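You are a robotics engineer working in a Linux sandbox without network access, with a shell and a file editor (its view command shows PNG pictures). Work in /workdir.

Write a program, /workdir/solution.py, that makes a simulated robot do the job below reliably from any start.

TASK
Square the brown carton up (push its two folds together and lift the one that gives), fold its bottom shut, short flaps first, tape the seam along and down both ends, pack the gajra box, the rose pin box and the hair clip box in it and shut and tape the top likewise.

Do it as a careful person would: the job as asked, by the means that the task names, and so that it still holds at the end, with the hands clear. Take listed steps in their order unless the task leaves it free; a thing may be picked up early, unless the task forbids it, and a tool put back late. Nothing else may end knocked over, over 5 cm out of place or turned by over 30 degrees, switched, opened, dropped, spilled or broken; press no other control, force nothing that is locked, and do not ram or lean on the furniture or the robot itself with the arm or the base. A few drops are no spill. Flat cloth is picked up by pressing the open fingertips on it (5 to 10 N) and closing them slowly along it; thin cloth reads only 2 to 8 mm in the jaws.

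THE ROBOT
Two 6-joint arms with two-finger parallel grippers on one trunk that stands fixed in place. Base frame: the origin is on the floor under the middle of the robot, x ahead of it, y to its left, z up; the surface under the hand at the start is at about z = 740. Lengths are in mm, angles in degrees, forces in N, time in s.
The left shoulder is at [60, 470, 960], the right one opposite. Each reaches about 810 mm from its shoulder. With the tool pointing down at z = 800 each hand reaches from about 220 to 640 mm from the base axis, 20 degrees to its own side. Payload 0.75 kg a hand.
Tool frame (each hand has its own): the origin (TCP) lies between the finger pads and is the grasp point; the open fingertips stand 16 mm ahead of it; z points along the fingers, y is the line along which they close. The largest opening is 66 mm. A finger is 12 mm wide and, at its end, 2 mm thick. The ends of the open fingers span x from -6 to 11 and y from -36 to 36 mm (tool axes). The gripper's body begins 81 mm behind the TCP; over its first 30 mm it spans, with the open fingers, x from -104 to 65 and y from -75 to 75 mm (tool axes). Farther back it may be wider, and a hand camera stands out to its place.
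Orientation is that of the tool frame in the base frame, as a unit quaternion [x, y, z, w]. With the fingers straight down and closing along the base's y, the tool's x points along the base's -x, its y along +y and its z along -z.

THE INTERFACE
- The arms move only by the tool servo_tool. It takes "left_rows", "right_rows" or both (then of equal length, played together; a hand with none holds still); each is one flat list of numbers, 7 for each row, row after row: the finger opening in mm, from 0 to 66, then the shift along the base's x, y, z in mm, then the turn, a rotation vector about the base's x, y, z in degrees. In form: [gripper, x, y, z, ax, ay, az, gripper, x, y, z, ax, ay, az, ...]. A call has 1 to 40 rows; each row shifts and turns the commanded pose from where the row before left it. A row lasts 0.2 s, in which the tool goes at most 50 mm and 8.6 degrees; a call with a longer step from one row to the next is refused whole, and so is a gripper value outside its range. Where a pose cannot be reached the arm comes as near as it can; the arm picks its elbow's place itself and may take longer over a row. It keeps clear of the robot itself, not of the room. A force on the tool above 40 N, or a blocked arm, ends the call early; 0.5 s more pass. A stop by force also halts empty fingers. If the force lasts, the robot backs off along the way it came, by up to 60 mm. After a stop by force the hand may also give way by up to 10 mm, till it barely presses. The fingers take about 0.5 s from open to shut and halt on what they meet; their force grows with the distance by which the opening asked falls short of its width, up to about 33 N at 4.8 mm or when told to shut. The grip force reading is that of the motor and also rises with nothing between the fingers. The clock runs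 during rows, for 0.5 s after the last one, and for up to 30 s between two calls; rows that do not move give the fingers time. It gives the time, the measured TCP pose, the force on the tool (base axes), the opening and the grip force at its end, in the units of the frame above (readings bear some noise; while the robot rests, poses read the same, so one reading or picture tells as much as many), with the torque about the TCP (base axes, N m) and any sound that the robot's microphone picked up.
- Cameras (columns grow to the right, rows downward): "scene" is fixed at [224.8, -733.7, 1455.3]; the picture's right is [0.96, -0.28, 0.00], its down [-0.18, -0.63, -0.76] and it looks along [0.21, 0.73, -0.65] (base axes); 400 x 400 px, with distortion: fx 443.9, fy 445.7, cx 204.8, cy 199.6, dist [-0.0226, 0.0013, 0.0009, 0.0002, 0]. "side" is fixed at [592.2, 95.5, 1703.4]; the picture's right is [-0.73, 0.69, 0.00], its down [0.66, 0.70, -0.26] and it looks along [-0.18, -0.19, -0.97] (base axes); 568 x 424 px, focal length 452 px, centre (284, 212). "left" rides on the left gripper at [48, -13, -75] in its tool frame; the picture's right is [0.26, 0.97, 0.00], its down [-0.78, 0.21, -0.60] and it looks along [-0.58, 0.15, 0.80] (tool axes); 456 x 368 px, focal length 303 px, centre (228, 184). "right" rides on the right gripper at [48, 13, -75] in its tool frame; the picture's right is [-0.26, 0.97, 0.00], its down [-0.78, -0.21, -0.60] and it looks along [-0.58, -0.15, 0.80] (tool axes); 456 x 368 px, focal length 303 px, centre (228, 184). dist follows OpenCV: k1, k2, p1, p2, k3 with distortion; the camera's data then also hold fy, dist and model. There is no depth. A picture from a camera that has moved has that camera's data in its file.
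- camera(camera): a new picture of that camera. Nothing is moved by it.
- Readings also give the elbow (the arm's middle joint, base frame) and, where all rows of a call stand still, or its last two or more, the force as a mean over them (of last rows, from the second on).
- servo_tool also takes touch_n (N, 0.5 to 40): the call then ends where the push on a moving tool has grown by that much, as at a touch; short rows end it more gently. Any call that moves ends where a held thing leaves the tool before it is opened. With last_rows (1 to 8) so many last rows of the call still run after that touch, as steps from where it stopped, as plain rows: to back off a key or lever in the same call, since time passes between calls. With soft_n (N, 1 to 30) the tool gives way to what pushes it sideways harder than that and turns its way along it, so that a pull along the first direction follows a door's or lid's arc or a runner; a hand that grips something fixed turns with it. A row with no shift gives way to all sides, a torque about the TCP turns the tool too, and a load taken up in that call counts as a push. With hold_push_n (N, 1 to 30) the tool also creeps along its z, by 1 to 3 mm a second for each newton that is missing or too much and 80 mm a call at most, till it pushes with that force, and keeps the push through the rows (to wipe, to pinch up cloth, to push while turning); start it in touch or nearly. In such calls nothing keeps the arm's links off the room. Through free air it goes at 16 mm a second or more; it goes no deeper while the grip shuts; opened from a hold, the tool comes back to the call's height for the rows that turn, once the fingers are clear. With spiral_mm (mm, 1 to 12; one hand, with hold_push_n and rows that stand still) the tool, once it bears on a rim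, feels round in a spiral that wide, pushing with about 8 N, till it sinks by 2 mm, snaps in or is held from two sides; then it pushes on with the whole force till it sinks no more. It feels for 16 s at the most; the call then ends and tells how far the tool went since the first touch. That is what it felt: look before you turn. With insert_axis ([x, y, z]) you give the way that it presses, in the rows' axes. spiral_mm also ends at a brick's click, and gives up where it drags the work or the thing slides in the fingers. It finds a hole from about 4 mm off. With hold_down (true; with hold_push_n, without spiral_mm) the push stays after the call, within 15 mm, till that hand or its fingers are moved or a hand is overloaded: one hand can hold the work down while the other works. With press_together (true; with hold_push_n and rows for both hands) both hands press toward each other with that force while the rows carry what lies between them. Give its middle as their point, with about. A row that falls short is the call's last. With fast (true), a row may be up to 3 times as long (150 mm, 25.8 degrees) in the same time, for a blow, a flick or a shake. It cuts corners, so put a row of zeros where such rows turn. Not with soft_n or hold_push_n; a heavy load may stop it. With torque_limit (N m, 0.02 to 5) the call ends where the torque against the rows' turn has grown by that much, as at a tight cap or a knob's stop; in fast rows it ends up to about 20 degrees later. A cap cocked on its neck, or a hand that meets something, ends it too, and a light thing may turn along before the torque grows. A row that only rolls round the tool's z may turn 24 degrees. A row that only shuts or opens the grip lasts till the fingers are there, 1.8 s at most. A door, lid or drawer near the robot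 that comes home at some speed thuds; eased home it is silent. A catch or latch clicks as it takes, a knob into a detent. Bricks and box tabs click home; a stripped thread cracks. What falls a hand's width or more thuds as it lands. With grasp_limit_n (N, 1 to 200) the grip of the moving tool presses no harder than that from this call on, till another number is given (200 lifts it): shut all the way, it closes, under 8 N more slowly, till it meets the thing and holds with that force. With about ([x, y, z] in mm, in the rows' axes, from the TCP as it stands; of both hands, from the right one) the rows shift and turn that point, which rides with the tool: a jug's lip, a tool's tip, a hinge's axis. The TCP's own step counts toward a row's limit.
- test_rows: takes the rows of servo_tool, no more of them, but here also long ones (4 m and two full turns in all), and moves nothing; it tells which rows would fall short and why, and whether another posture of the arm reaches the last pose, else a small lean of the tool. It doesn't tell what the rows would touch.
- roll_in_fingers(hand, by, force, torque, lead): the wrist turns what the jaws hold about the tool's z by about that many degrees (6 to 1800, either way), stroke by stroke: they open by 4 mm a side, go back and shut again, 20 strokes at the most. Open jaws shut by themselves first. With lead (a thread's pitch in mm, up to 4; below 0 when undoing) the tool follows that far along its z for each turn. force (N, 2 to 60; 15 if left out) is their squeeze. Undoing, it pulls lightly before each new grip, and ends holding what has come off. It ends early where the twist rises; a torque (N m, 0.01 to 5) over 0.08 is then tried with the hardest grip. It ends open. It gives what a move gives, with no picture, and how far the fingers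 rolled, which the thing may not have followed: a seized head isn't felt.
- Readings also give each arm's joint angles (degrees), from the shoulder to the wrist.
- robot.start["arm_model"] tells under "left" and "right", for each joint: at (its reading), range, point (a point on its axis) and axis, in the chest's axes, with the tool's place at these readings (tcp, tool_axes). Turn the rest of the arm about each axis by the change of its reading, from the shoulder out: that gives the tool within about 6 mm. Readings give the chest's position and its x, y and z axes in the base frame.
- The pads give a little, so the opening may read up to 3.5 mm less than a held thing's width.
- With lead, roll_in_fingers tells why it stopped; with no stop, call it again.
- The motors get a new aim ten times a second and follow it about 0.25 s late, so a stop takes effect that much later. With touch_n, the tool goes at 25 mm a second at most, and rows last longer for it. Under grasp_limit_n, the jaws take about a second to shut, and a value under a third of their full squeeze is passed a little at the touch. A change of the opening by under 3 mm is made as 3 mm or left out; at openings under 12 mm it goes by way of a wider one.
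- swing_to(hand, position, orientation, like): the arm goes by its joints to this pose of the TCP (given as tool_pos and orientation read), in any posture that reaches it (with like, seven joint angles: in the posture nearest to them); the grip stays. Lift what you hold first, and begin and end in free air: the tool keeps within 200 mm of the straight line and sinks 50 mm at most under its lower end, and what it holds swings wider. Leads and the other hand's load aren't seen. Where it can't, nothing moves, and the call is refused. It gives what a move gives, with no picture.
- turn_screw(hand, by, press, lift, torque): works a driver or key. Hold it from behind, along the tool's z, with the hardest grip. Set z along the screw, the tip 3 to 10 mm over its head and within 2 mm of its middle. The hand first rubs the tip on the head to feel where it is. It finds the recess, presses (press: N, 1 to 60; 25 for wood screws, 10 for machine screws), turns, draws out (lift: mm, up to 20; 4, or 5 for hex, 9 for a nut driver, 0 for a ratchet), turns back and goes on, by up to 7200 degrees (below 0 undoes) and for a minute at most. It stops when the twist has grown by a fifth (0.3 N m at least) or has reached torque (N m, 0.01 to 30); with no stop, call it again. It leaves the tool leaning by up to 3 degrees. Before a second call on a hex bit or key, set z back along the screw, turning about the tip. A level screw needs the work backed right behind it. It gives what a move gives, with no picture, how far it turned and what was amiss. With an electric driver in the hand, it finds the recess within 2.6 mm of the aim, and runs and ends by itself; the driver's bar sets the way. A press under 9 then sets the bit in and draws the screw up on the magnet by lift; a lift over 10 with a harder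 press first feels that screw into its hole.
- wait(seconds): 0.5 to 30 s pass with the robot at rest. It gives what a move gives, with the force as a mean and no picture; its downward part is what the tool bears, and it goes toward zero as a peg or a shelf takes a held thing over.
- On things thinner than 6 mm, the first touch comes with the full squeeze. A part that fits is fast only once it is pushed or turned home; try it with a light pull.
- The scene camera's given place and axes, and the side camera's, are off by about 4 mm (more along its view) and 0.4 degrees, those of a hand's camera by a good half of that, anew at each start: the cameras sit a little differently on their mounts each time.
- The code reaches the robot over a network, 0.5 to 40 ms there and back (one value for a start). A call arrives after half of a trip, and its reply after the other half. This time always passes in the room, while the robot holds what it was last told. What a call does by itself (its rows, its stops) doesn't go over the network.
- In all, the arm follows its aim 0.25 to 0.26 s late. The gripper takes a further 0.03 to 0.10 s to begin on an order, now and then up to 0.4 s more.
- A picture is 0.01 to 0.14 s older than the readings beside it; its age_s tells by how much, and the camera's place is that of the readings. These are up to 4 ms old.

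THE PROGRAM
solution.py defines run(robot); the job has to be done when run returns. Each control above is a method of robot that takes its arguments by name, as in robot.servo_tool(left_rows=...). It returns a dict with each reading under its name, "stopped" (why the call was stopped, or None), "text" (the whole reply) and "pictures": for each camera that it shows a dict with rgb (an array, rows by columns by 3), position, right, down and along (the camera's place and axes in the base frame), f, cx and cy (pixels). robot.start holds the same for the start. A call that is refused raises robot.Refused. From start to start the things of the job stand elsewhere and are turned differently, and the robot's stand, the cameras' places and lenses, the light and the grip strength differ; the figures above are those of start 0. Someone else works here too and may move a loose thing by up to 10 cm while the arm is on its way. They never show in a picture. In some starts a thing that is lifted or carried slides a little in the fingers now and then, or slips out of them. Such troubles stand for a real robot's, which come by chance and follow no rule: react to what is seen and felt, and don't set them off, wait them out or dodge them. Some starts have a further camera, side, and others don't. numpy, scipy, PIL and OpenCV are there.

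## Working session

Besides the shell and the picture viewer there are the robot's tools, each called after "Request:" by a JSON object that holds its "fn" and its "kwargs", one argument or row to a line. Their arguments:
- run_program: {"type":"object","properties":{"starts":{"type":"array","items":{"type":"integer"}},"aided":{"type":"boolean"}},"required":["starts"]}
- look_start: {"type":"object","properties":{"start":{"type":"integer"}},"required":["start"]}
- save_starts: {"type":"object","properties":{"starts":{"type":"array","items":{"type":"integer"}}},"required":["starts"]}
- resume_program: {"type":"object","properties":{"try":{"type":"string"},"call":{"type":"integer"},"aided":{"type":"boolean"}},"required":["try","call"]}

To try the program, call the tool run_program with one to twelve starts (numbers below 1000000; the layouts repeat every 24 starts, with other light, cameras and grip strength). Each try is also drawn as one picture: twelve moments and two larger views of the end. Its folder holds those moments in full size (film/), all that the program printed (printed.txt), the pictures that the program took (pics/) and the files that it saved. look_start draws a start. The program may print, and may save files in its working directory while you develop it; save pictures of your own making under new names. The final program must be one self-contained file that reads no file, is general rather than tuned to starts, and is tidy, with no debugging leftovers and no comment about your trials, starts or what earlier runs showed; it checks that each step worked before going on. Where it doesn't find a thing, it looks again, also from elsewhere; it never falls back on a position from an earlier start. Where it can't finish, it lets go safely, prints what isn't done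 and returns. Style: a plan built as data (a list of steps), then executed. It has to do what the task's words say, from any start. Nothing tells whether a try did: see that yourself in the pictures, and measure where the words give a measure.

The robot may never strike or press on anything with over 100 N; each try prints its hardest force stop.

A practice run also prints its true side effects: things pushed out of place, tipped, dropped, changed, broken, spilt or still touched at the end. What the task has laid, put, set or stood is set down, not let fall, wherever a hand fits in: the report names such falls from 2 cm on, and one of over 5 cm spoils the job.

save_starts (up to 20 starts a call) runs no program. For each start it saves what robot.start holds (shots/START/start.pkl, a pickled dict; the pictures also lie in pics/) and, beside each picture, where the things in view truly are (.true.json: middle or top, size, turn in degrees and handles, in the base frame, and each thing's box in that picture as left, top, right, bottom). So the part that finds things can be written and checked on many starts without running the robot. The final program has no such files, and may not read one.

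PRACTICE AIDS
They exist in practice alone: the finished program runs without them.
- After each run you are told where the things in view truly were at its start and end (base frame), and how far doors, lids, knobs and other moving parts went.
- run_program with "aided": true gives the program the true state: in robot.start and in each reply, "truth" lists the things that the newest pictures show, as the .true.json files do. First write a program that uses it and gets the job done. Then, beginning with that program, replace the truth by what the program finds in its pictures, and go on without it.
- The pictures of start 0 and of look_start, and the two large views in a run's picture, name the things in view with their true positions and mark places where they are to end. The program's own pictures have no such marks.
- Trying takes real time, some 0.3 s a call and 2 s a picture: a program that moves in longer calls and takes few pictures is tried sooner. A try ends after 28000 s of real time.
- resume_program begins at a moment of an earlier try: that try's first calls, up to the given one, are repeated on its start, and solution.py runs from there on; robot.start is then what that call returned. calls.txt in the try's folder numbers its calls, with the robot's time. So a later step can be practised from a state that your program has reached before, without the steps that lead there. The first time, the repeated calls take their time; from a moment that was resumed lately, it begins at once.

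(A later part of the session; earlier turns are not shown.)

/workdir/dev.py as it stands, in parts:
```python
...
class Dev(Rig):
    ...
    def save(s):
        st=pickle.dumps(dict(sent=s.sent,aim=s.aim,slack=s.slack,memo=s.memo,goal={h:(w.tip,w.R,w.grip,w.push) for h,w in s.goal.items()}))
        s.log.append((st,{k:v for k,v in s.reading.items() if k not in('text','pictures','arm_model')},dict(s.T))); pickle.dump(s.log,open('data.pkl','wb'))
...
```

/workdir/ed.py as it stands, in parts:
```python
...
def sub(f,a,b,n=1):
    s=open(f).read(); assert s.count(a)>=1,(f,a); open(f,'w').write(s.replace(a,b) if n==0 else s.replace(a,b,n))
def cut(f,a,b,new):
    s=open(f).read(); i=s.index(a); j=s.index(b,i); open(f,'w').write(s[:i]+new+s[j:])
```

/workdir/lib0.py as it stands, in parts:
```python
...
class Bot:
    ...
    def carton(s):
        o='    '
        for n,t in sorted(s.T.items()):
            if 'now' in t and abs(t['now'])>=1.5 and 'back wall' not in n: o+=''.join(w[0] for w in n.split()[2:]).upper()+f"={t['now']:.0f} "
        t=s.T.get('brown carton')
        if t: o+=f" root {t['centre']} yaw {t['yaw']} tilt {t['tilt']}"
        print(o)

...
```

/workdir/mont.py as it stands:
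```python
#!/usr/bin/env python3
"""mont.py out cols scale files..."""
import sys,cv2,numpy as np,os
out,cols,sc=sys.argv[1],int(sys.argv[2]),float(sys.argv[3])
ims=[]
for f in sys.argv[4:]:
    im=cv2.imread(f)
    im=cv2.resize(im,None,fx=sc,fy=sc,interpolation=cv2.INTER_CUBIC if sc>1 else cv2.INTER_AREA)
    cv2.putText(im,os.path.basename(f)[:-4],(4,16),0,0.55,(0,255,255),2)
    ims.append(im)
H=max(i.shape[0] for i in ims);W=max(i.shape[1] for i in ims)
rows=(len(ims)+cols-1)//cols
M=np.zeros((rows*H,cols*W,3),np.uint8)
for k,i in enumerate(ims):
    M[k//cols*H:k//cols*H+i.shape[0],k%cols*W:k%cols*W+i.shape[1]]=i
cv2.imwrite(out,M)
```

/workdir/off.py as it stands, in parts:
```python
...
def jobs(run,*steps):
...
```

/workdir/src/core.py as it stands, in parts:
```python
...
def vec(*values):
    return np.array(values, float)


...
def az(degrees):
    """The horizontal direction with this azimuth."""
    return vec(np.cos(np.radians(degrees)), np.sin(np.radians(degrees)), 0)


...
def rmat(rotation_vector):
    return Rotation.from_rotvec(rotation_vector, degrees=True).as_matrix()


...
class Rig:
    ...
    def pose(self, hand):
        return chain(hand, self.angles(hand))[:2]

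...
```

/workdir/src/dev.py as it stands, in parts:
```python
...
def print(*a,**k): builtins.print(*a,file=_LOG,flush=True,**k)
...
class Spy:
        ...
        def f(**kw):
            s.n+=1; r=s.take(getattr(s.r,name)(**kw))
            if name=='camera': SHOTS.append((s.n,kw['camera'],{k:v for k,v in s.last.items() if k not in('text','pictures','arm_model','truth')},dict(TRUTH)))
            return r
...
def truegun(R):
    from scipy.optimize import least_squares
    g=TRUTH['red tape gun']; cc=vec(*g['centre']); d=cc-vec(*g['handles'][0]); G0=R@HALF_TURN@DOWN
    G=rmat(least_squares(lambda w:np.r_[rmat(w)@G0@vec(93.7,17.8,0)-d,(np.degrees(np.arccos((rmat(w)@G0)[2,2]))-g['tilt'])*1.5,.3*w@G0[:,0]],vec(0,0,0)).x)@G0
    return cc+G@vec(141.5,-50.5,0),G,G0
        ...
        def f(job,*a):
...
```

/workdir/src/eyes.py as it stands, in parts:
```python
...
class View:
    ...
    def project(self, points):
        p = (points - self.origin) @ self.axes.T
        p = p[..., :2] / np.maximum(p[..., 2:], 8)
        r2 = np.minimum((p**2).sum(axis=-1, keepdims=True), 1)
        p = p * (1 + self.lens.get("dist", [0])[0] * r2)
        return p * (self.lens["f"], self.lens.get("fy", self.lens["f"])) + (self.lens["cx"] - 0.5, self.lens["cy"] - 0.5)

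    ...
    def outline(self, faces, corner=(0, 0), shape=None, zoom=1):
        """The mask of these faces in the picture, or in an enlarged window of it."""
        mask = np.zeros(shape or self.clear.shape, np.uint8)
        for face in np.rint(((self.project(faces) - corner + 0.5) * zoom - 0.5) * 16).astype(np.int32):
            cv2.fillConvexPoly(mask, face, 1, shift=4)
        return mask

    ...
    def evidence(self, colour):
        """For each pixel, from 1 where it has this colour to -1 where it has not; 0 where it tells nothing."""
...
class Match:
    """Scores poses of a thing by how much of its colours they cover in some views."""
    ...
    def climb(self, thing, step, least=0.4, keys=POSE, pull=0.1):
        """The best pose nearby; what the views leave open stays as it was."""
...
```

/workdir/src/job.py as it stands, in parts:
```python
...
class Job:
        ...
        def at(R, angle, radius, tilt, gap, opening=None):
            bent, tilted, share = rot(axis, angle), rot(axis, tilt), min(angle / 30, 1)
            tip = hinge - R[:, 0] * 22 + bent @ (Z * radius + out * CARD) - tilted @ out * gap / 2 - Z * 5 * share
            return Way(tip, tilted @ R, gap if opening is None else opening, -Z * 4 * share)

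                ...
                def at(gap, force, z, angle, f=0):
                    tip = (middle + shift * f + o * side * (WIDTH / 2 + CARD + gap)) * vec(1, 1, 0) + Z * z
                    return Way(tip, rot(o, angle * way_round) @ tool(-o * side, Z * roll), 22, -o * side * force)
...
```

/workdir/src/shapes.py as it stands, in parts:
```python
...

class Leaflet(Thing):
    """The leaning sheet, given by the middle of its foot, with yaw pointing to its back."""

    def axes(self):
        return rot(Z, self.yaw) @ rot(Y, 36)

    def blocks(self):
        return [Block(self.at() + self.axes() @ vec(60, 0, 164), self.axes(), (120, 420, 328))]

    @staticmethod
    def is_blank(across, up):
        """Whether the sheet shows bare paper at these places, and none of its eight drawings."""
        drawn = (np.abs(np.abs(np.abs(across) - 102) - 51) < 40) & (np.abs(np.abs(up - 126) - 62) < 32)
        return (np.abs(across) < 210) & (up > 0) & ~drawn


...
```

```bash
cd /workdir && P=runs/124_start55/pics; python3 mont.py m.png 2 1.5 $P/498_side.png $P/499_scene.png $P/413_side.png $P/415_left.png && python3 -c "
from PIL import Image; print(Image.open('m.png').size)"; tail -5 runs/124_start55/log.txt | cut -c1-300
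```

```text
(1704, 1272)
!! TROUBLE ['tape_seam:1919', 'until_taped:1891']
   [948|460] L[385 33 908] e[-1 0 3] F[-1 0 27] g50.0 lag28 R[ 81 60 1027] e[-1 -2 -2] F[0 -1 -6] g21.9 lag40 T 378,-24,165 sh90 f90,90,90,90 roller[157. -93. 40.] lean72 sw-23 tw22 rel[-0. 12. 1.] in[-194. 31. -22.]
!! FAILED RuntimeError('the tape does not stick to the near wall') ['run:2341', 'execute:2155', 'f:2334']
[948|462] L[385 33 908] e[-1 0 3] F[-1 0 27] g50.0 lag28 R[ 81 60 1027] e[-1 -2 -2] F[0 -1 -6] g21.9 lag40 T 378,-24,165 sh90 f90,90,90,90 roller[157. -93. 40.] lean72 sw-23 tw22 rel[-0. 12. 1.] in[-194. 31. -22.]
real 1160s
```

View /workdir/m.png

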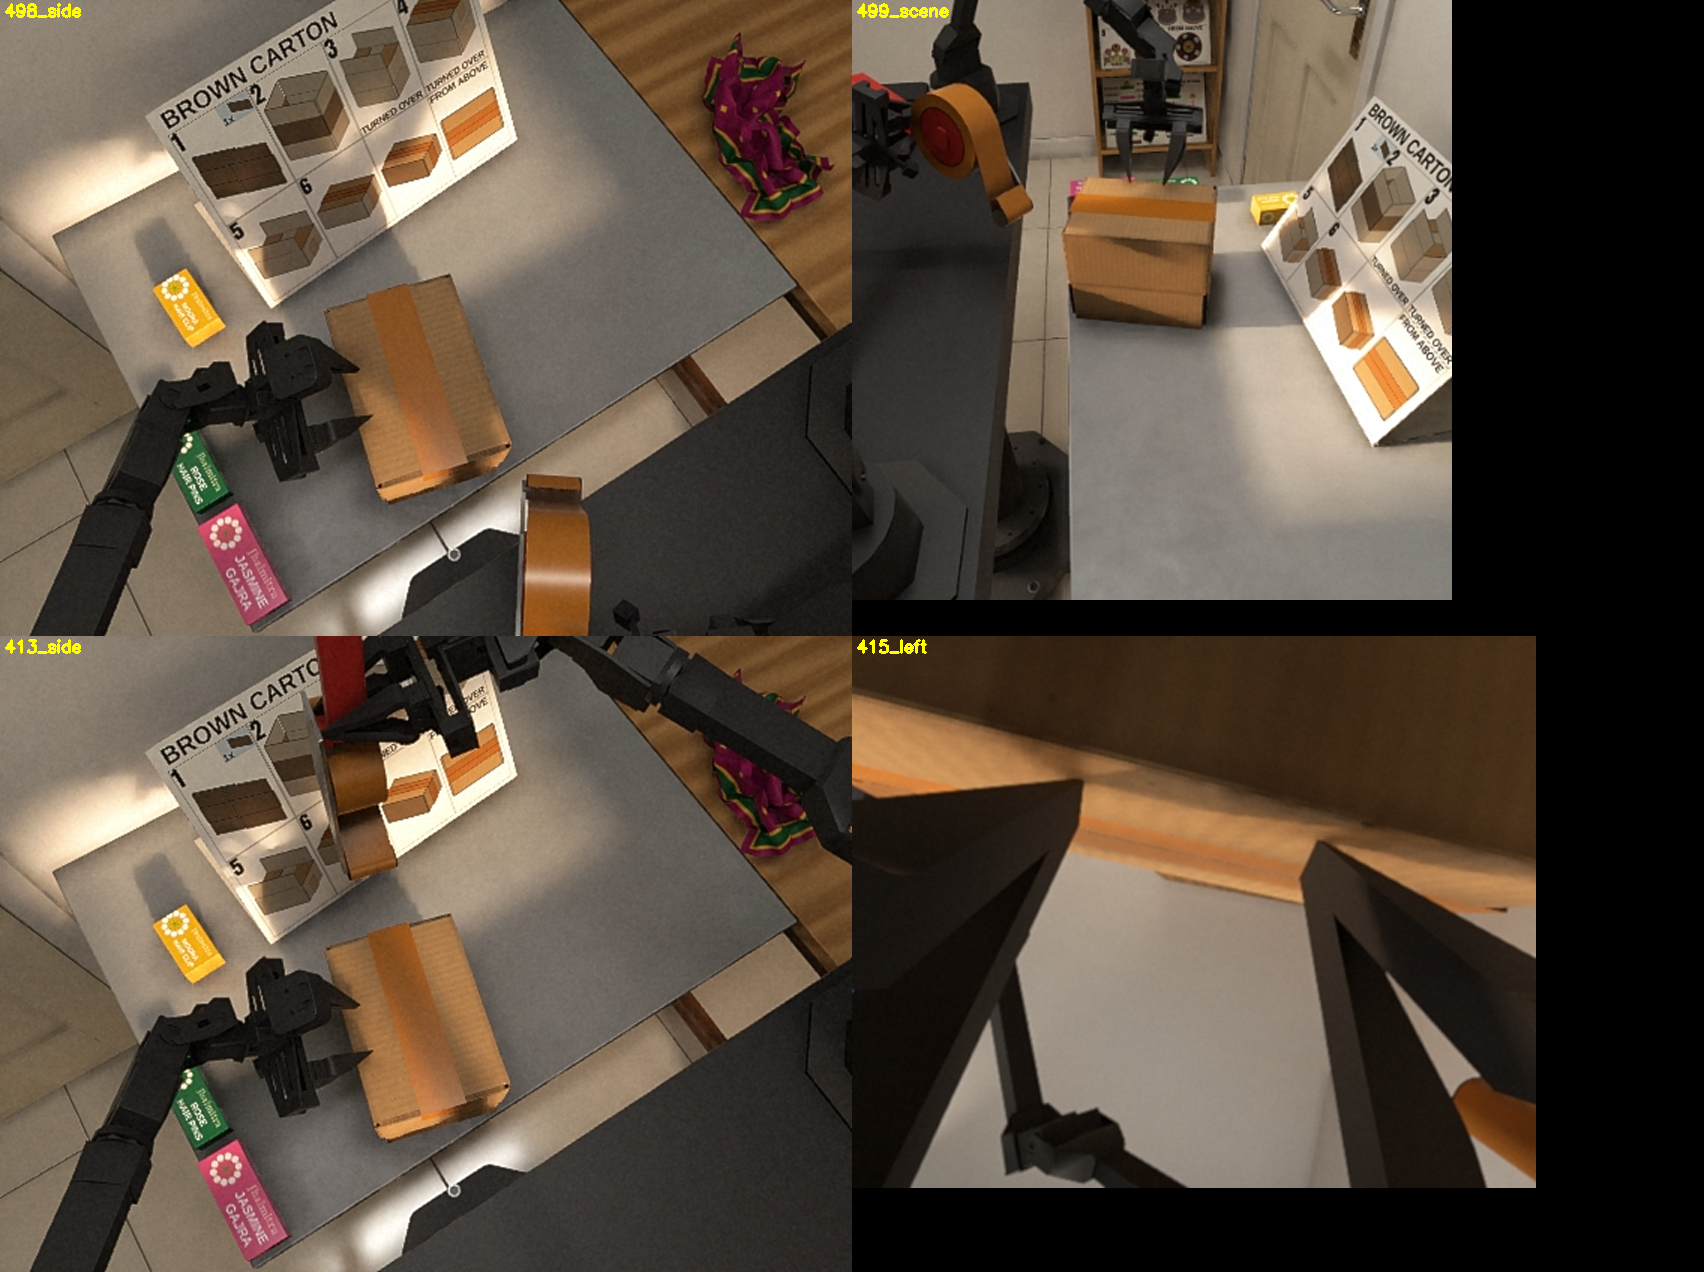

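```bash
cd /workdir && sed -n 1,215p src/eyes.py
```

```text
# ---------------------------------------------------------------- seeing

# hue of (log R/G, log G/B), how far it may stray either way, and the least saturation
COLOURS = {"carton": (56, 15, 0.22), "gajra box": (-25, 17, 0.2), "hair clip box": (84, 13, 0.35),
           "rose pin box": (152, 30, 0.16), "red": (5, 13, 0.5), "tape": (56, 16, 0.5)}
POSE = ("x", "y", "yaw")
PLATE = np.array([quad(vec(x, y, 830), X * 60, Y * 100) for x in (112, -8) for y in range(-600, 601, 200)])


class View:
    """A picture with its camera."""

    def __init__(self, camera, picture, q=None):
        self.camera, self.lens, self.q = camera, picture, q
        self.place(np.zeros(6))
        self.log = np.log(cv2.GaussianBlur(picture["rgb"].astype(np.float32), (0, 0), 0.6) + 6)
        self.clear = np.ones(self.log.shape[:2], np.float32)
        self.white, self.doubt = np.zeros(3, np.float32), {}

    def place(self, mount, zero=None):
        """Corrects the camera's pose by a shift and a turn on its mount, and by its arm's zero errors."""
        axes = vec(*(self.lens[key] for key in ("right", "down", "along")))
        self.origin, self.axes = self.lens["position"] + mount[:3] @ axes, rmat(mount[3:]) @ axes
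        if zero is not None:
            (read, A), (true, B) = (chain(self.camera, q)[:2] for q in (self.q, self.q + zero))
            self.origin, self.axes = true + B @ A.T @ (self.origin - read), self.axes @ A @ B.T

    def project(self, points):
        p = (points - self.origin) @ self.axes.T
        p = p[..., :2] / np.maximum(p[..., 2:], 8)
        r2 = np.minimum((p**2).sum(axis=-1, keepdims=True), 1)
        p = p * (1 + self.lens.get("dist", [0])[0] * r2)
        return p * (self.lens["f"], self.lens.get("fy", self.lens["f"])) + (self.lens["cx"] - 0.5, self.lens["cy"] - 0.5)

    def sample(self, image, points):
        pixels = self.project(points).astype(np.float32)
        return cv2.remap(image, pixels[..., 0], pixels[..., 1], cv2.INTER_LINEAR)

    def outline(self, faces, corner=(0, 0), shape=None, zoom=1):
        """The mask of these faces in the picture, or in an enlarged window of it."""
        mask = np.zeros(shape or self.clear.shape, np.uint8)
        for face in np.rint(((self.project(faces) - corner + 0.5) * zoom - 0.5) * 16).astype(np.int32):
            cv2.fillConvexPoly(mask, face, 1, shift=4)
        return mask

    def hide(self, points, radius):
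        """Leaves out what balls round these points cover."""
        for pixel, depth in zip(self.project(points), (points - self.origin) @ self.axes[2]):
            if depth > radius:
                cv2.circle(self.clear, tuple(pixel.astype(int).tolist()), int(self.lens["f"] * radius / depth + 1), 0, -1)

    def hide_arm(self, hand, q, opening):
        tip, R, places, _ = chain(hand, q)
        for a, b, radius in ((places[0] - Z * 110, places[0], 70), (places[0], places[2], 60),
                             (places[2], places[3], 45), (places[3], tip - R[:, 2] * 110, 42)):
            self.hide(np.linspace(a, b, 10), radius)
        points = tip + hand_points(opening) @ R.T
        self.hide(points[:30], 12)
        self.hide(points[30:], 24)

    def evidence(self, colour):
        """For each pixel, from 1 where it has this colour to -1 where it has not; 0 where it tells nothing."""
        hue, stray, least = COLOURS[colour]
        r, g, b = np.moveaxis(self.log - self.white, 2, 0)
        along, across = (r - g) * cos(hue) + (g - b) * sin(hue), (g - b) * cos(hue) - (r - g) * sin(hue)
        bright = r if colour == "red" else (r + g + b) / 3 * (colour in BOXES)
        least = least * np.clip(1 - 2 * bright, 0.5, 1)
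        match = np.minimum((along - least) / (0.5 * least), (along * sin(stray) + 0.03 - np.abs(across)) / 0.05)
        glare = ((self.log.max(axis=2) > np.log(250)) | (bright > 0.3)) & (match < 0)
        known = self.clear * ~glare * ~self.doubt.get(colour, np.False_)
        return (np.clip(match, -1, 1) * known).astype(np.float32)

    def stripe(self, place, across):
        """How much the colour at a place differs from that on either side of it; None where they are hidden."""
        points = place + vec(-48, -42, -36, -8, 0, 8, 36, 42, 48).reshape(3, 3, 1) * across
        if self.sample(cv2.erode(self.clear, np.ones((3, 3))), points).min() > 0.9:
            one, middle, other = self.sample(cv2.blur(self.log, (3, 3)), points).mean(axis=1)
            return np.linalg.norm(middle - (one + other) / 2)

    def rim(self, thing, reach):
        """Points on a thing's outline, in its own axes, with the outline's normal and the pixel where its colour ends."""
        corners, evidence = thing.corners(), self.evidence(thing.colour())
        depths, pixels = (corners - self.origin) @ self.axes[2], self.project(corners)
        if depths.min() < 30:
            return []
        hull, found = cv2.convexHull(pixels.astype(np.float32), returnPoints=False)[:, 0], []
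        span = int(reach * self.lens["f"] / depths.mean()) + 5
        for i, j in zip(hull, np.roll(hull, -1)):
            count = min(int(np.linalg.norm(pixels[j] - pixels[i]) / 7), 14)
            for point in np.linspace(corners[i], corners[j], 2 * count + 1)[1::2]:
                normal = unit(pixels[j] - pixels[i])[::-1] * (1, -1)
                line = np.float32(self.project(point) + np.arange(-span, span, 0.25)[:, None] * normal)
                values = cv2.remap(evidence, line[None, :, 0], line[None, :, 1], cv2.INTER_LINEAR)[0]
                drop = np.convolve(values, np.arange(-14, 15).clip(-1, 1) / 28, "valid")
                if drop.max() > 0.7:
                    found.append(((point - thing.at()) @ rot(Z, thing.yaw), normal, line[14 + drop.argmax()]))
        return [np.array(column) for column in zip(*found)]


class Match:
    """Scores poses of a thing by how much of its colours they cover in some views."""

    def __init__(self, views, thing, reach):
        self.windows = []
        for view in views:
            scale = view.lens["f"] / np.linalg.norm(thing.at() - view.origin)
            pixels, size = view.project(thing.corners()), view.clear.shape[::-1]
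            low = np.clip(pixels.min(axis=0) - reach * scale, 0, size).astype(int)
            high = np.clip(pixels.max(axis=0) + reach * scale, 0, size).astype(int)
            if (high - low).min() > 3:
                zoom, part = int(np.clip(350 // (high - low).max(), 1, 4)), np.s_[low[1]:high[1], low[0]:high[0]]
                evidence = {colour: cv2.resize(view.evidence(colour)[part], None, fx=zoom, fy=zoom) / (zoom * scale)**2
                            for colour, _ in thing.patches(view.origin) if colour}
                self.windows.append((view, low, tuple((high - low)[::-1] * zoom), zoom, evidence))

    def score(self, thing, measure=lambda values: values):
        total = 0.0
        for view, *window, evidence in self.windows:
            hidden = 0
            for colour, faces in thing.patches(view.origin):
                mask = view.outline(faces, *window)
                total += float(measure(evidence[colour][mask > hidden]).sum()) if colour else 0
                hidden = hidden | mask
        return total

    def share(self, thing):
        """The share of the thing's visible area that has its colour, and that area in mm²."""
        area = self.score(thing, np.abs)
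        return 0.5 + 0.5 * self.score(thing) / (area + 1), area

    def climb(self, thing, step, least=0.4, keys=POSE, pull=0.1):
        """The best pose nearby; what the views leave open stays as it was."""
        def value(shift):
            moved = replace(thing, **{key: getattr(thing, key) + d for key, d in zip(keys, shift)})
            return self.score(moved) - pull * shift @ shift, moved

        shift = np.zeros(len(keys))
        best, found = value(shift)
        while step >= least:
            before = best
            for move in np.concatenate([np.eye(len(keys)), -np.eye(len(keys))]) * step:
                score, moved = value(shift + move)
                if score > best:
                    best, found, shift = score, moved, shift + move
            step /= 1 if best > before else 2
        return found


def floor_grid(yaw, along, across, z=TABLE):
    return az(yaw) * along[:, None, None] + az(yaw + 90) * across[None, :, None] + Z * z


class Eyes:
    """Finds the things in the cameras' pictures."""

    def __init__(self, rig):
        self.rig = rig
        self.fixed = [name for name in ("side", "scene") if name in rig.robot.start["pictures"]]
        self.white, self.brown, self.decoys = {}, {}, np.zeros((0, 4, 3))
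        self.mount = {name: np.zeros(6) for name in (*HANDS, *self.fixed)}
        self.first = [self.view(hand, rig.robot.start["pictures"].get(hand)) for hand in HANDS]

    def view(self, camera, picture=None):
        picture = picture or self.rig.robot.camera(camera=camera)["pictures"][camera]
        view = View(camera, picture, self.rig.read_angles(camera) if camera in HANDS else None)
        view.place(self.mount[camera], self.rig.zero.get(camera))
        for hand in HANDS:
            if camera != hand:
                view.hide_arm(hand, self.rig.angles(hand), self.rig.width(hand))
        view.clear[view.outline(PLATE) > 0] = 0
        if camera not in self.white:
            grid = floor_grid(0, np.arange(260, 620, 6), np.arange(-520, 160, 6))
            colours = view.sample(view.log, grid)[view.sample(view.clear, grid) > 0.9]
            grey = colours[(np.ptp(colours, axis=1) < 0.3) & (colours.mean(axis=1) > np.log(85))]
            self.white[camera] = np.median(grey, axis=0) if len(grey) > 30 else np.full(3, 5, np.float32)
        view.white = self.white[camera]
        self.distrust(view)
        if camera in HANDS:
            brightest, grey = view.log.max(axis=2), np.ptp(view.log - view.white, axis=2) < 0.45
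            view.clear[brightest < view.log.mean() - np.where(grey, 0.3, 0.8)] = 0
        return view

    def distrust(self, view):
        """Marks where a view shows other things in the colours that are looked for."""
        view.doubt = dict.fromkeys((*BOXES, "tape"), view.outline(self.decoys) > 0)
        view.doubt["carton"] = self.brown.get(view.camera, np.False_)

    def set_decoys(self, views, *faces):
        self.decoys = np.concatenate(faces)
        for view in views:
            self.distrust(view)

    def views(self):
        return [self.view(camera) for camera in self.fixed]

    def find_leaflet(self, views):
        """Finds the pattern of its paper, which is brighter than the table."""
        along, across, up = np.arange(470, 760, 3.0), np.arange(-620, 280, 8.0), np.arange(-30, 296, 12.0)
        blank = np.float32(Leaflet.is_blank(np.arange(-30, 31) * 8, up[:, None]))
        papers = [np.clip(((view.log - view.white).min(axis=2) - 0.14) / 0.08, -1, 1) * view.clear for view in views]
        found = []
        for yaw in range(-12, 13, 2):
            grid, slope = floor_grid(yaw, along, across), Leaflet(0, 0, yaw).axes()[:, 2]
            score = sum(cv2.matchTemplate(view.sample(paper, grid + slope * height), row[None], cv2.TM_CCORR)
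                        for height, row in zip(up, blank - blank.mean()) for view, paper in zip(views, papers))
            i, j = np.unravel_index(score.argmax(), score.shape)
            found.append((score.max(), *grid[i, j + 30, :2], yaw))
        return Leaflet(*max(found)[1:])

    def find_edge(self, views, yaw, along, across, things, faint=0):
        """How far toward yaw the table's top goes or, with only faint edges in sight, how far it can be seen."""
        grid, strength, seen = floor_grid(yaw, along, across), 0, 0
        bare = np.all([block.distance(grid) > 22 for thing in things for block in thing.blocks()], axis=0)
        for view in views:
```

```bash
cd /workdir && sed -n '/def sight_along/,/^    def [a-z_]*(self.*):$/p' src/eyes.py | head -50; sed -n '/^class Thing/,/^class Box/p' src/shapes.py; cat off.py
```

```text
    def sight_along(self, carton):
        """Finds the dark line of the seam in the camera of the left hand, which holds the carton's near end.
        Returns a function that finds the gun's nose in that camera, measured from the seam."""
        empty = self.view("left")
        empty.doubt = {}
        dark = np.clip(cv2.morphologyEx(empty.log.mean(axis=2), cv2.MORPH_BLACKHAT, np.ones((11, 11))), 0.04, 0.3)
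        asides = np.array(list(product(np.arange(-20, 20.1, 0.5), repeat=2)))
        ends = vec(carton.at(95, 0, carton.top()), carton.at(-70, 0, carton.top())) + asides[..., None] * az(carton.yaw + 90)
        score = empty.sample(dark, np.linspace(ends[:, 0], ends[:, 1], 60, axis=1)).mean(axis=1)
        far = asides[np.argmax(score - np.abs(asides).sum(axis=1) / 400), 1]
        near = np.ones((5, 5))
        brown = cv2.dilate(np.uint8(empty.evidence("tape") > 0), near) > 0

        def find(nose):
            view = self.view("left")
            log = view.log - np.median(view.log - empty.log, axis=(0, 1))
            changed = np.maximum(cv2.erode(empty.log, near) - log, log - cv2.dilate(empty.log, near)).max(axis=2) > 0.2
            view.clear[changed], view.doubt = 1, {}
            sheen = (np.abs(log - empty.log).max(axis=2) > 0.3) & (view.evidence("tape") < 0)
            view.origin, view.doubt = view.origin - az(carton.yaw + 90) * far, {"tape": brown & ~changed | sheen}
            match = Match([view], nose, 130)
            found = max((match.climb(replace(nose, aside=aside, swing=aside / 3.3), 8, keys=("aside", "z", "swing"))
                         for aside in range(-75, 76, 25)), key=match.score)
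            share, area = match.share(found)
            return found if share > 0.7 and area > 500 else None
        return find
class Thing:
    """Something whose middle is at x, y and whose long side has the azimuth yaw."""
    x: float
    y: float
    yaw: float

    def at(self, along=0, across=0, z=TABLE):
        return vec(self.x, self.y, z) + az(self.yaw) * along + az(self.yaw + 90) * across

    def block(self, along, across, low, size):
        return Block(self.at(along, across, low + size[2] / 2), rot(Z, self.yaw), size)

    def faces(self):
        return np.concatenate([block.faces() for block in self.blocks()])

    def colour(self):
        return {Gun: "red", Nose: "tape", Carton: "carton"}.get(type(self)) or self.name

    def patches(self, eye):
        """Its colours with their faces, as seen from a place; each hides the later ones."""
        return [(self.colour(), self.faces())]

    def corners(self):
        return self.faces().reshape(-1, 3)

    def apart(self, other):
        """Roughly how far, in mm, this pose is from another."""
        return np.hypot(self.x - other.x, self.y - other.y) + abs(wrap(self.yaw - other.yaw, 180))


@dataclass
class Box(Thing):
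"""offline replay of a run's pictures: jobs(run,step) yields (job, feed)"""
import pickle,sys,glob,json,zlib,os,builtins
from PIL import Image
exec(''.join(open(f'/workdir/src/{f}.py').read() for f in('head','core','shapes','eyes','moves','job','main')))
_d=open('/workdir/src/dev.py').read(); TRUTH={}
exec(_d[_d.index('def true_carton'):_d.index('def status')]); exec(_d[_d.index('def flat'):_d.index('def run(')])
np.set_printoptions(precision=0,suppress=True,linewidth=200)
class Feed:
    Refused=KeyError
    def __init__(s,d):
        s.SN,s.SH=pickle.load(open(d+'/data.pkl','rb')); fs=sorted((f for f in glob.glob(d+'/pics/*.png')),key=lambda f:int(os.path.basename(f).split('_')[0]))
        cams=[c for _,c,_,_ in s.SH]; names=[f.split('_')[-1][:-4] for f in fs]
        k=[i for i in range(len(fs)) if names[i:i+len(cams)]==cams][-1]; s.fs=fs[k:k+len(cams)]; s.i=0
    def seek(s,n): s.i=[i for i,x in enumerate(s.SH) if x[0]>n][0]
    def camera(s,camera):
        while s.SH[s.i][1]!=camera: s.i+=1
        s.n,_,r,T=s.SH[s.i]; f=s.file=s.fs[s.i]; s.i+=1; s.job.rig.reading=r; TRUTH.clear(); TRUTH.update(T)
        p=json.load(open(f[:-3]+'json')); p['rgb']=np.array(Image.open(f).convert('RGB')); return {'pictures':{camera:p}}
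def jobs(run,*steps):
    for d in sorted(glob.glob(f'/workdir/runs/{run}'+'*'*('start' not in run)),key=lambda d:(d.split('_start')[0],int(d.split('start')[1]))):
        feed=Feed(d)
        for j,(i,t,n,st) in enumerate(feed.SN):
            if i in steps:
                job=unflat(pickle.loads(zlib.decompress(st))[0]); job.eyes.rig=job.rig; upgrade(job); job.rig.robot=feed; feed.job=job
                feed.end=feed.SN[j+1][2] if j+1<len(feed.SN) else 1e9
                try: feed.seek(n)
                except IndexError: continue
                yield f"{d.split('/')[-1].replace('start','')}/{i}",job,feed
```

```bash
cd /workdir && cp -r src bak/s124
cat ed.py; cat > e68.py <<'E'
from ed import *
cut(S,'@dataclass\nclass Nose(Thing):','class Leaflet(Thing):','''@dataclass
class Nose(Thing):
    """The taped nose of the held gun, whose axes are G and whose roller is thought to be at x, y, z. As the gun slides,
    pries and pivots in the fingers, the roller gets off that place along these axes."""
    z: float
    G: np.ndarray
    slide: float = 0.0
    pry: float = 0.0
    pivot: float = 0.0

    def axes(self):
        return self.G @ rmat(vec(0, -self.pivot, self.pry) / 3.3)

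    def miss(self):
        return self.G @ (self.slide, self.pry, self.pivot)

    def roller(self):
        return self.at(z=self.z) + self.miss()

    def faces(self):
        rim = np.array([vec(-100, 5, 0)] + [az(a) * 12.5 for a in range(-85, 96, 30)] + [vec(-100, 15, 0)])
        band = np.array([[a + Z * 24, b + Z * 24, b - Z * 24, a - Z * 24] for a, b in zip(rim, rim[1:])])
        return self.roller() + band @ self.axes().T


''')
cut(E,'            match = Match([view], nose, 130)','        return find','''            return fit_nose([view], nose, ("pivot", "slide"))
''')
sub(E,'def floor_grid(','''def fit_nose(views, nose, keys):
    match = Match(views, nose, 130)
    found = max((match.climb(replace(nose, pivot=pivot), 8, keys=keys) for pivot in range(-75, 76, 25)), key=match.score)
    share, area = match.share(found)
    return found if share > 0.7 and area > 500 else None


def floor_grid(''')
sub(E,'    def sight_along(','''    def find_nose(self, nose, carton):
        """Finds the gun's nose beside the carton in the fixed cameras, also where it is in front of the robot."""
        views = self.views()
        for view in views:
            view.doubt = {"tape": view.doubt["carton"] | (view.outline(carton.faces()) > 0)}
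            clear, view.clear = view.clear, 1
            view.clear = np.maximum(clear, view.evidence("tape") > 0)
        return fit_nose(views, nose, ("pivot", "pry"))

    def sight_along(''')
E
python3 e68.py; cat > t52.py <<'E'
from off import *
# nose at the far waiting pose, by fixed cams
def expected(job):
    tip,R=job.rig.pose('right'); G=R@job.gun_hold.R.T; p=tip-G@job.gun_hold.tip
    return Nose(p[0],p[1],job.carton.yaw,p[2],G)
ims=[]
_fit=fit_nose
def fit_nose(views,nose,keys):
    global V; V=views; return _fit(views,nose,keys)
for run in sys.argv[1:]:
  for name,job,feed in jobs(run,13,31):
    job.eyes.views(); feed.i-=2
    n=expected(job); t0=__import__('time').time(); f=job.eyes.find_nose(n,job.carton); dt=__import__('time').time()-t0
    r,G,_=truegun(job.rig.pose('right')[1]); true=n.G.T@(r-n.roller())
    print(name,'true',true,'err',f and n.G.T@(f.roller()-r),[tuple(np.round(Match([v],f or n,130).share(f or n),2).tolist()) for v in V],round(dt,1))
    for v in V:
        c=v.project(n.roller()-n.G[:,0]*30).astype(int); im=cv2.resize(np.pad(v.lens['rgb'],((99,99),(99,99),(0,0)))[c[1]+99-55:c[1]+99+55,c[0]+99-55:c[0]+99+55],None,fx=2,fy=2)
        m=v.outline((f or n).faces(),c-55,(220,220),2); im[cv2.morphologyEx(m,cv2.MORPH_GRADIENT,np.ones((2,2)))>0]=(0,255,255); ims.append(im)
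ims=ims[:32]; ims+=[ims[0]*0]*(-len(ims)%8)
Image.fromarray(np.vstack([np.hstack(ims[i:i+8]) for i in range(0,len(ims),8)])).save('m.png')
E
OMP_NUM_THREADS=1 python3 t52.py 124 123 2>&1 | tail -40
```

```text
H,C,S,E,M,J,D=['src/%s.py'%n for n in('head','core','shapes','eyes','moves','job','dev')]
def sub(f,a,b,n=1):
    s=open(f).read(); assert s.count(a)>=1,(f,a); open(f,'w').write(s.replace(a,b) if n==0 else s.replace(a,b,n))
def cut(f,a,b,new):
    s=open(f).read(); i=s.index(a); j=s.index(b,i); open(f,'w').write(s[:i]+new+s[j:])
Traceback (most recent call last):
  File "/workdir/t52.py", line 15, in <module>
    print(name,'true',true,'err',f and n.G.T@(f.roller()-r),[tuple(np.round(Match([v],f or n,130).share(f or n),2).tolist()) for v in V],round(dt,1))
                                                                                                                                      ^
NameError: name 'V' is not defined
```

View /workdir/m.png

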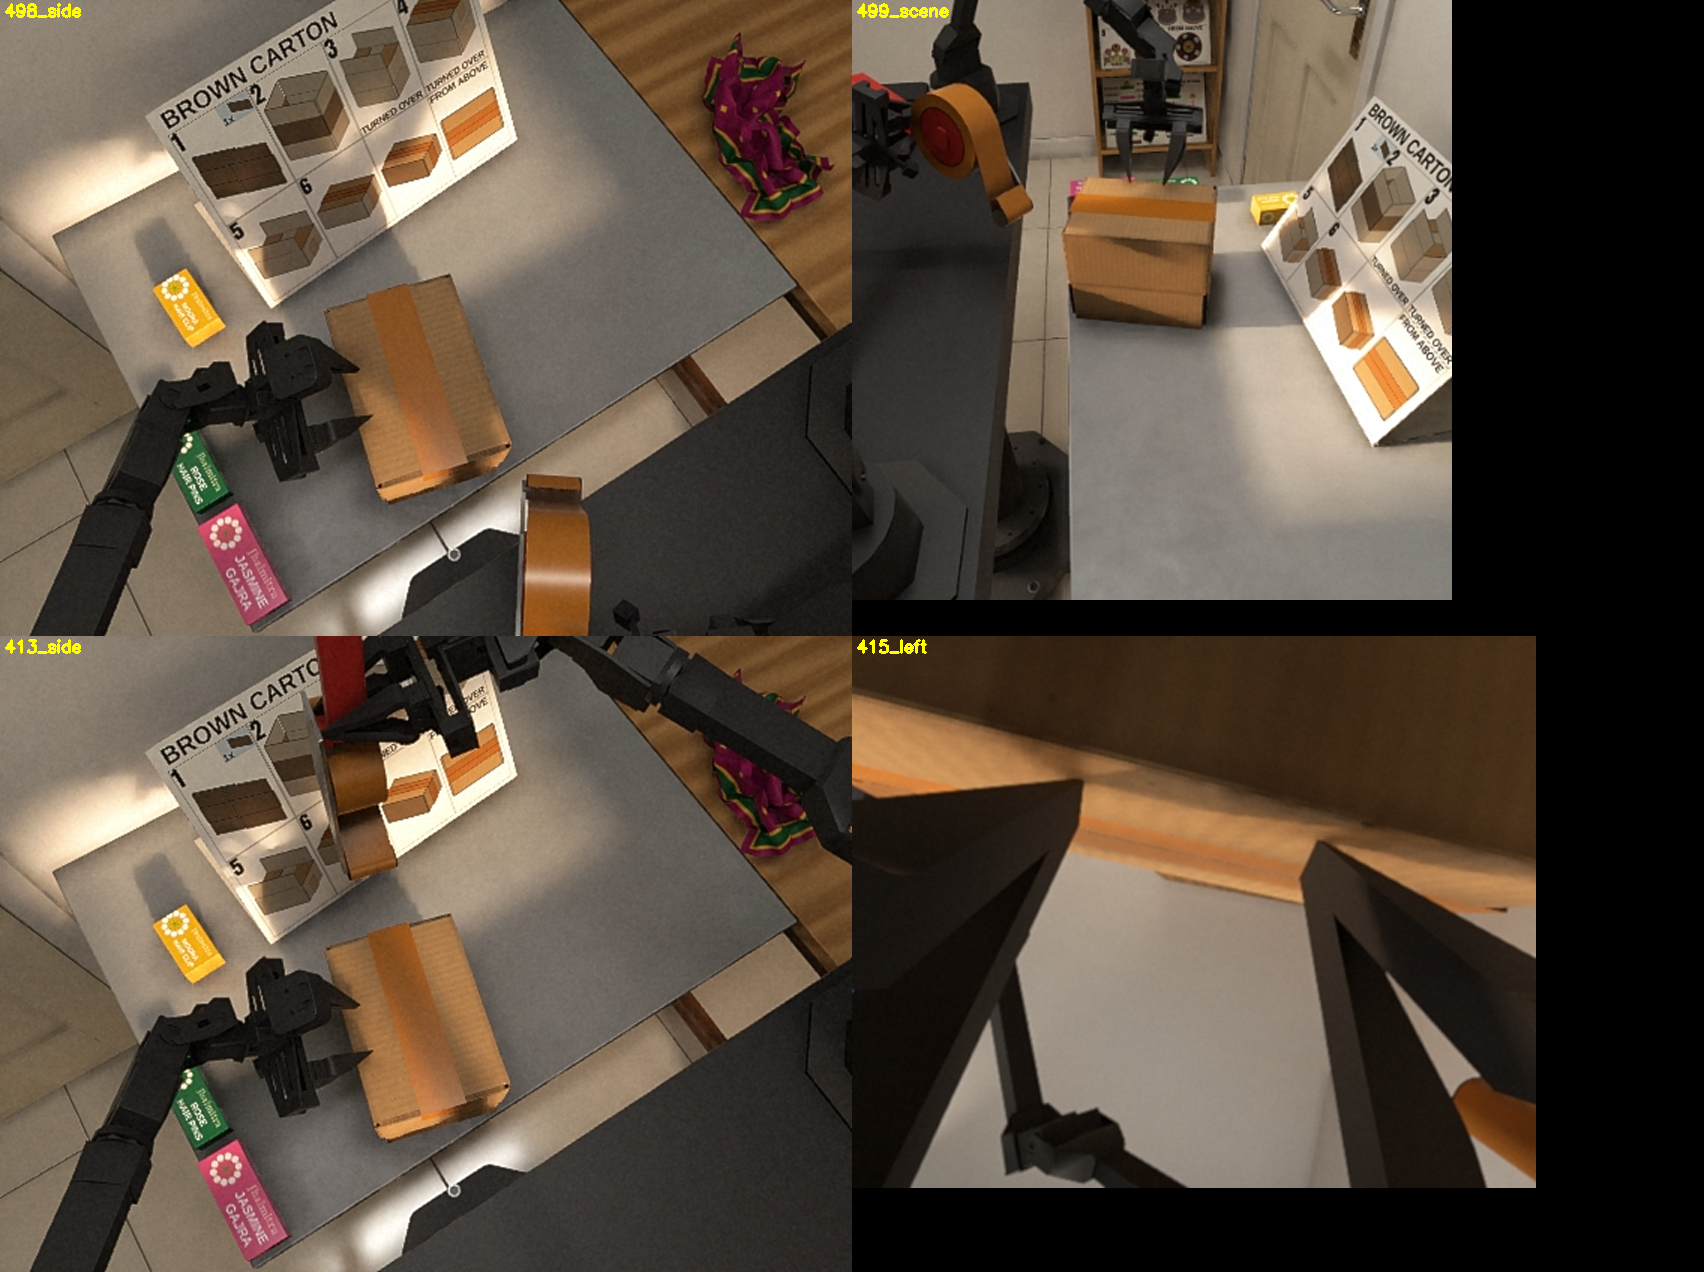

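```bash
cd /workdir && sed -i 's/^for run in sys.argv\[1:\]:/import off; off.fit_nose=fit_nose\nfor run in sys.argv[1:]:/' t52.py && OMP_NUM_THREADS=1 python3 t52.py 124 123 2>&1 | tail -40
```

```text
123_56/13 true [-0. -4. 17.] err [ 0. -2. 32.] [(0.0, 134.32), (0.99, 1954.04)] 0.2
123_56/13 true [ 1.  0. 15.] err [ -1.  33. -44.] [(0.0, 490.5), (1.0, 2304.89)] 0.2
123_56/13 true [2. 4. 7.] err None [(0.0, 725.92), (1.0, 529.73)] 0.2
123_57/13 true [ 1. -9. 13.] err [ -1. -22.  -1.] [(0.96, 3982.85), (0.95, 97.93)] 0.3
123_57/13 true [-167. -231. -292.] err None [(0.5, 0.0), (0.5, 0.0)] 0.2
123_57/13 true [ 4. -9. -4.] err [-4.  5. -1.] [(0.91, 3279.21), (0.66, 27.56)] 0.3
123_57/13 true [ 1. -9.  2.] err [-1.  4.  1.] [(0.95, 3253.3), (0.08, 169.53)] 0.4
123_57/31 true [  6. -12.  11.] err [ -6. -15.  -4.] [(0.93, 3501.15), (0.8, 137.71)] 0.2
123_57/31 true [ -2. -13.   3.] err [ 2.  7. -1.] [(0.96, 2908.51), (0.0, 515.44)] 0.2
123_58/13 true [ 0. -2. -4.] err None [(0.42, 4484.15), (0.78, 2446.66)] 0.3
123_58/13 true [  3.  -3. -11.] err [-3. -0. -1.] [(0.73, 6513.7), (1.0, 929.89)] 0.2
123_58/13 true [2. 1. 2.] err [-2. -1. -1.] [(0.71, 5492.63), (1.0, 1180.54)] 0.2
123_58/31 true [ 5. -6.  8.] err [-5. -2. -3.] [(0.72, 4587.92), (0.91, 1928.53)] 0.3
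123_58/31 true [-462.  109. -331.] err [ 462. -201.  425.] [(1.0, 1685.16), (0.0, 405.5)] 0.4
123_58/31 true [-1. -1.  2.] err [1. 2. 2.] [(0.76, 5055.81), (1.0, 1102.34)] 0.2
123_59/13 true [1. 3. 7.] err [  -1. -104.  -10.] [(0.81, 5731.31), (0.5, 0.0)] 0.3
123_59/13 true [2. 5. 2.] err [-2. 67.  7.] [(0.97, 1590.46), (0.03, 154.1)] 0.2
123_59/13 true [2. 6. 0.] err None [(0.39, 3825.58), (0.54, 554.06)] 0.2
123_59/31 true [6. 1. 8.] err None [(0.38, 4302.29), (0.87, 992.5)] 0.2
123_59/31 true [-1. -1.  2.] err [ 1. 68. -0.] [(0.92, 1188.87), (0.01, 65.88)] 0.2
123_60/13 true [ 4.  0. -6.] err [-4. -5.  6.] [(0.71, 4166.23), (0.91, 3916.85)] 0.2
123_60/13 true [ 3.  3. -2.] err [-3.  3.  7.] [(0.68, 3609.39), (0.92, 4193.74)] 0.3
123_60/13 true [ 1. -3.  2.] err [-1.  4.  4.] [(0.7, 3853.25), (0.9, 4772.16)] 0.2
123_60/13 true [3. 2. 0.] err [-3.  1.  7.] [(0.68, 3699.83), (0.89, 4402.98)] 0.2
123_60/31 true [ 7. -1. -1.] err [-7. -5.  6.] [(0.73, 3518.0), (0.94, 3028.12)] 0.2
123_60/31 true [ 0. -2. -0.] err [-0.  2.  5.] [(0.69, 3177.44), (0.89, 3643.89)] 0.2
123_60/31 true [-0. -3. -3.] err [0. 3. 7.] [(0.71, 3294.37), (0.88, 3730.45)] 0.2
123_61/13 true [ 0. -4. 21.] err None [(0.28, 5887.77), (0.94, 3238.33)] 0.2
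123_61/13 true [ 2. -2.  8.] err [-2.  4. -3.] [(0.7, 4234.44), (1.0, 3195.9)] 0.2
123_61/13 true [ 2. -2.  5.] err [-2.  4. -3.] [(0.59, 4396.09), (1.0, 3233.8)] 0.2
123_61/31 true [ 7. -6. 21.] err None [(0.35, 5268.64), (1.0, 2462.1)] 0.2
123_61/31 true [ 0. -5.  6.] err [-0.  7. -1.] [(0.67, 3899.11), (0.98, 2910.87)] 0.2
123_62/13 true [ 9. -7. -7.] err [-9.  8.  8.] [(0.85, 4398.24), (0.53, 1239.99)] 0.2
123_62/13 true [-1. -4. -7.] err [1. 7. 9.] [(0.88, 4319.7), (0.37, 1451.12)] 0.2
123_62/13 true [-0. -7. -8.] err [ 0.  9. 10.] [(0.87, 4447.7), (0.36, 1363.38)] 0.2
123_62/13 true [-0. -4. -7.] err [ 0.  9. 11.] [(0.87, 4221.38), (0.38, 1446.57)] 0.2
123_62/13 true [-1. -5. -8.] err [ 1.  9. 10.] [(0.89, 4209.32), (0.34, 1375.82)] 0.4
123_62/13 true [-0. -4. -9.] err [ 0.  8. 10.] [(0.89, 4228.77), (0.38, 1241.87)] 0.3
123_62/31 true [ 8. -2.  0.] err [-8. -9.  3.] [(0.86, 3823.62), (0.69, 1317.14)] 0.2
123_62/31 true [-0. -4. -8.] err [0. 4. 7.] [(0.87, 3496.46), (0.5, 1323.74)] 0.2
```

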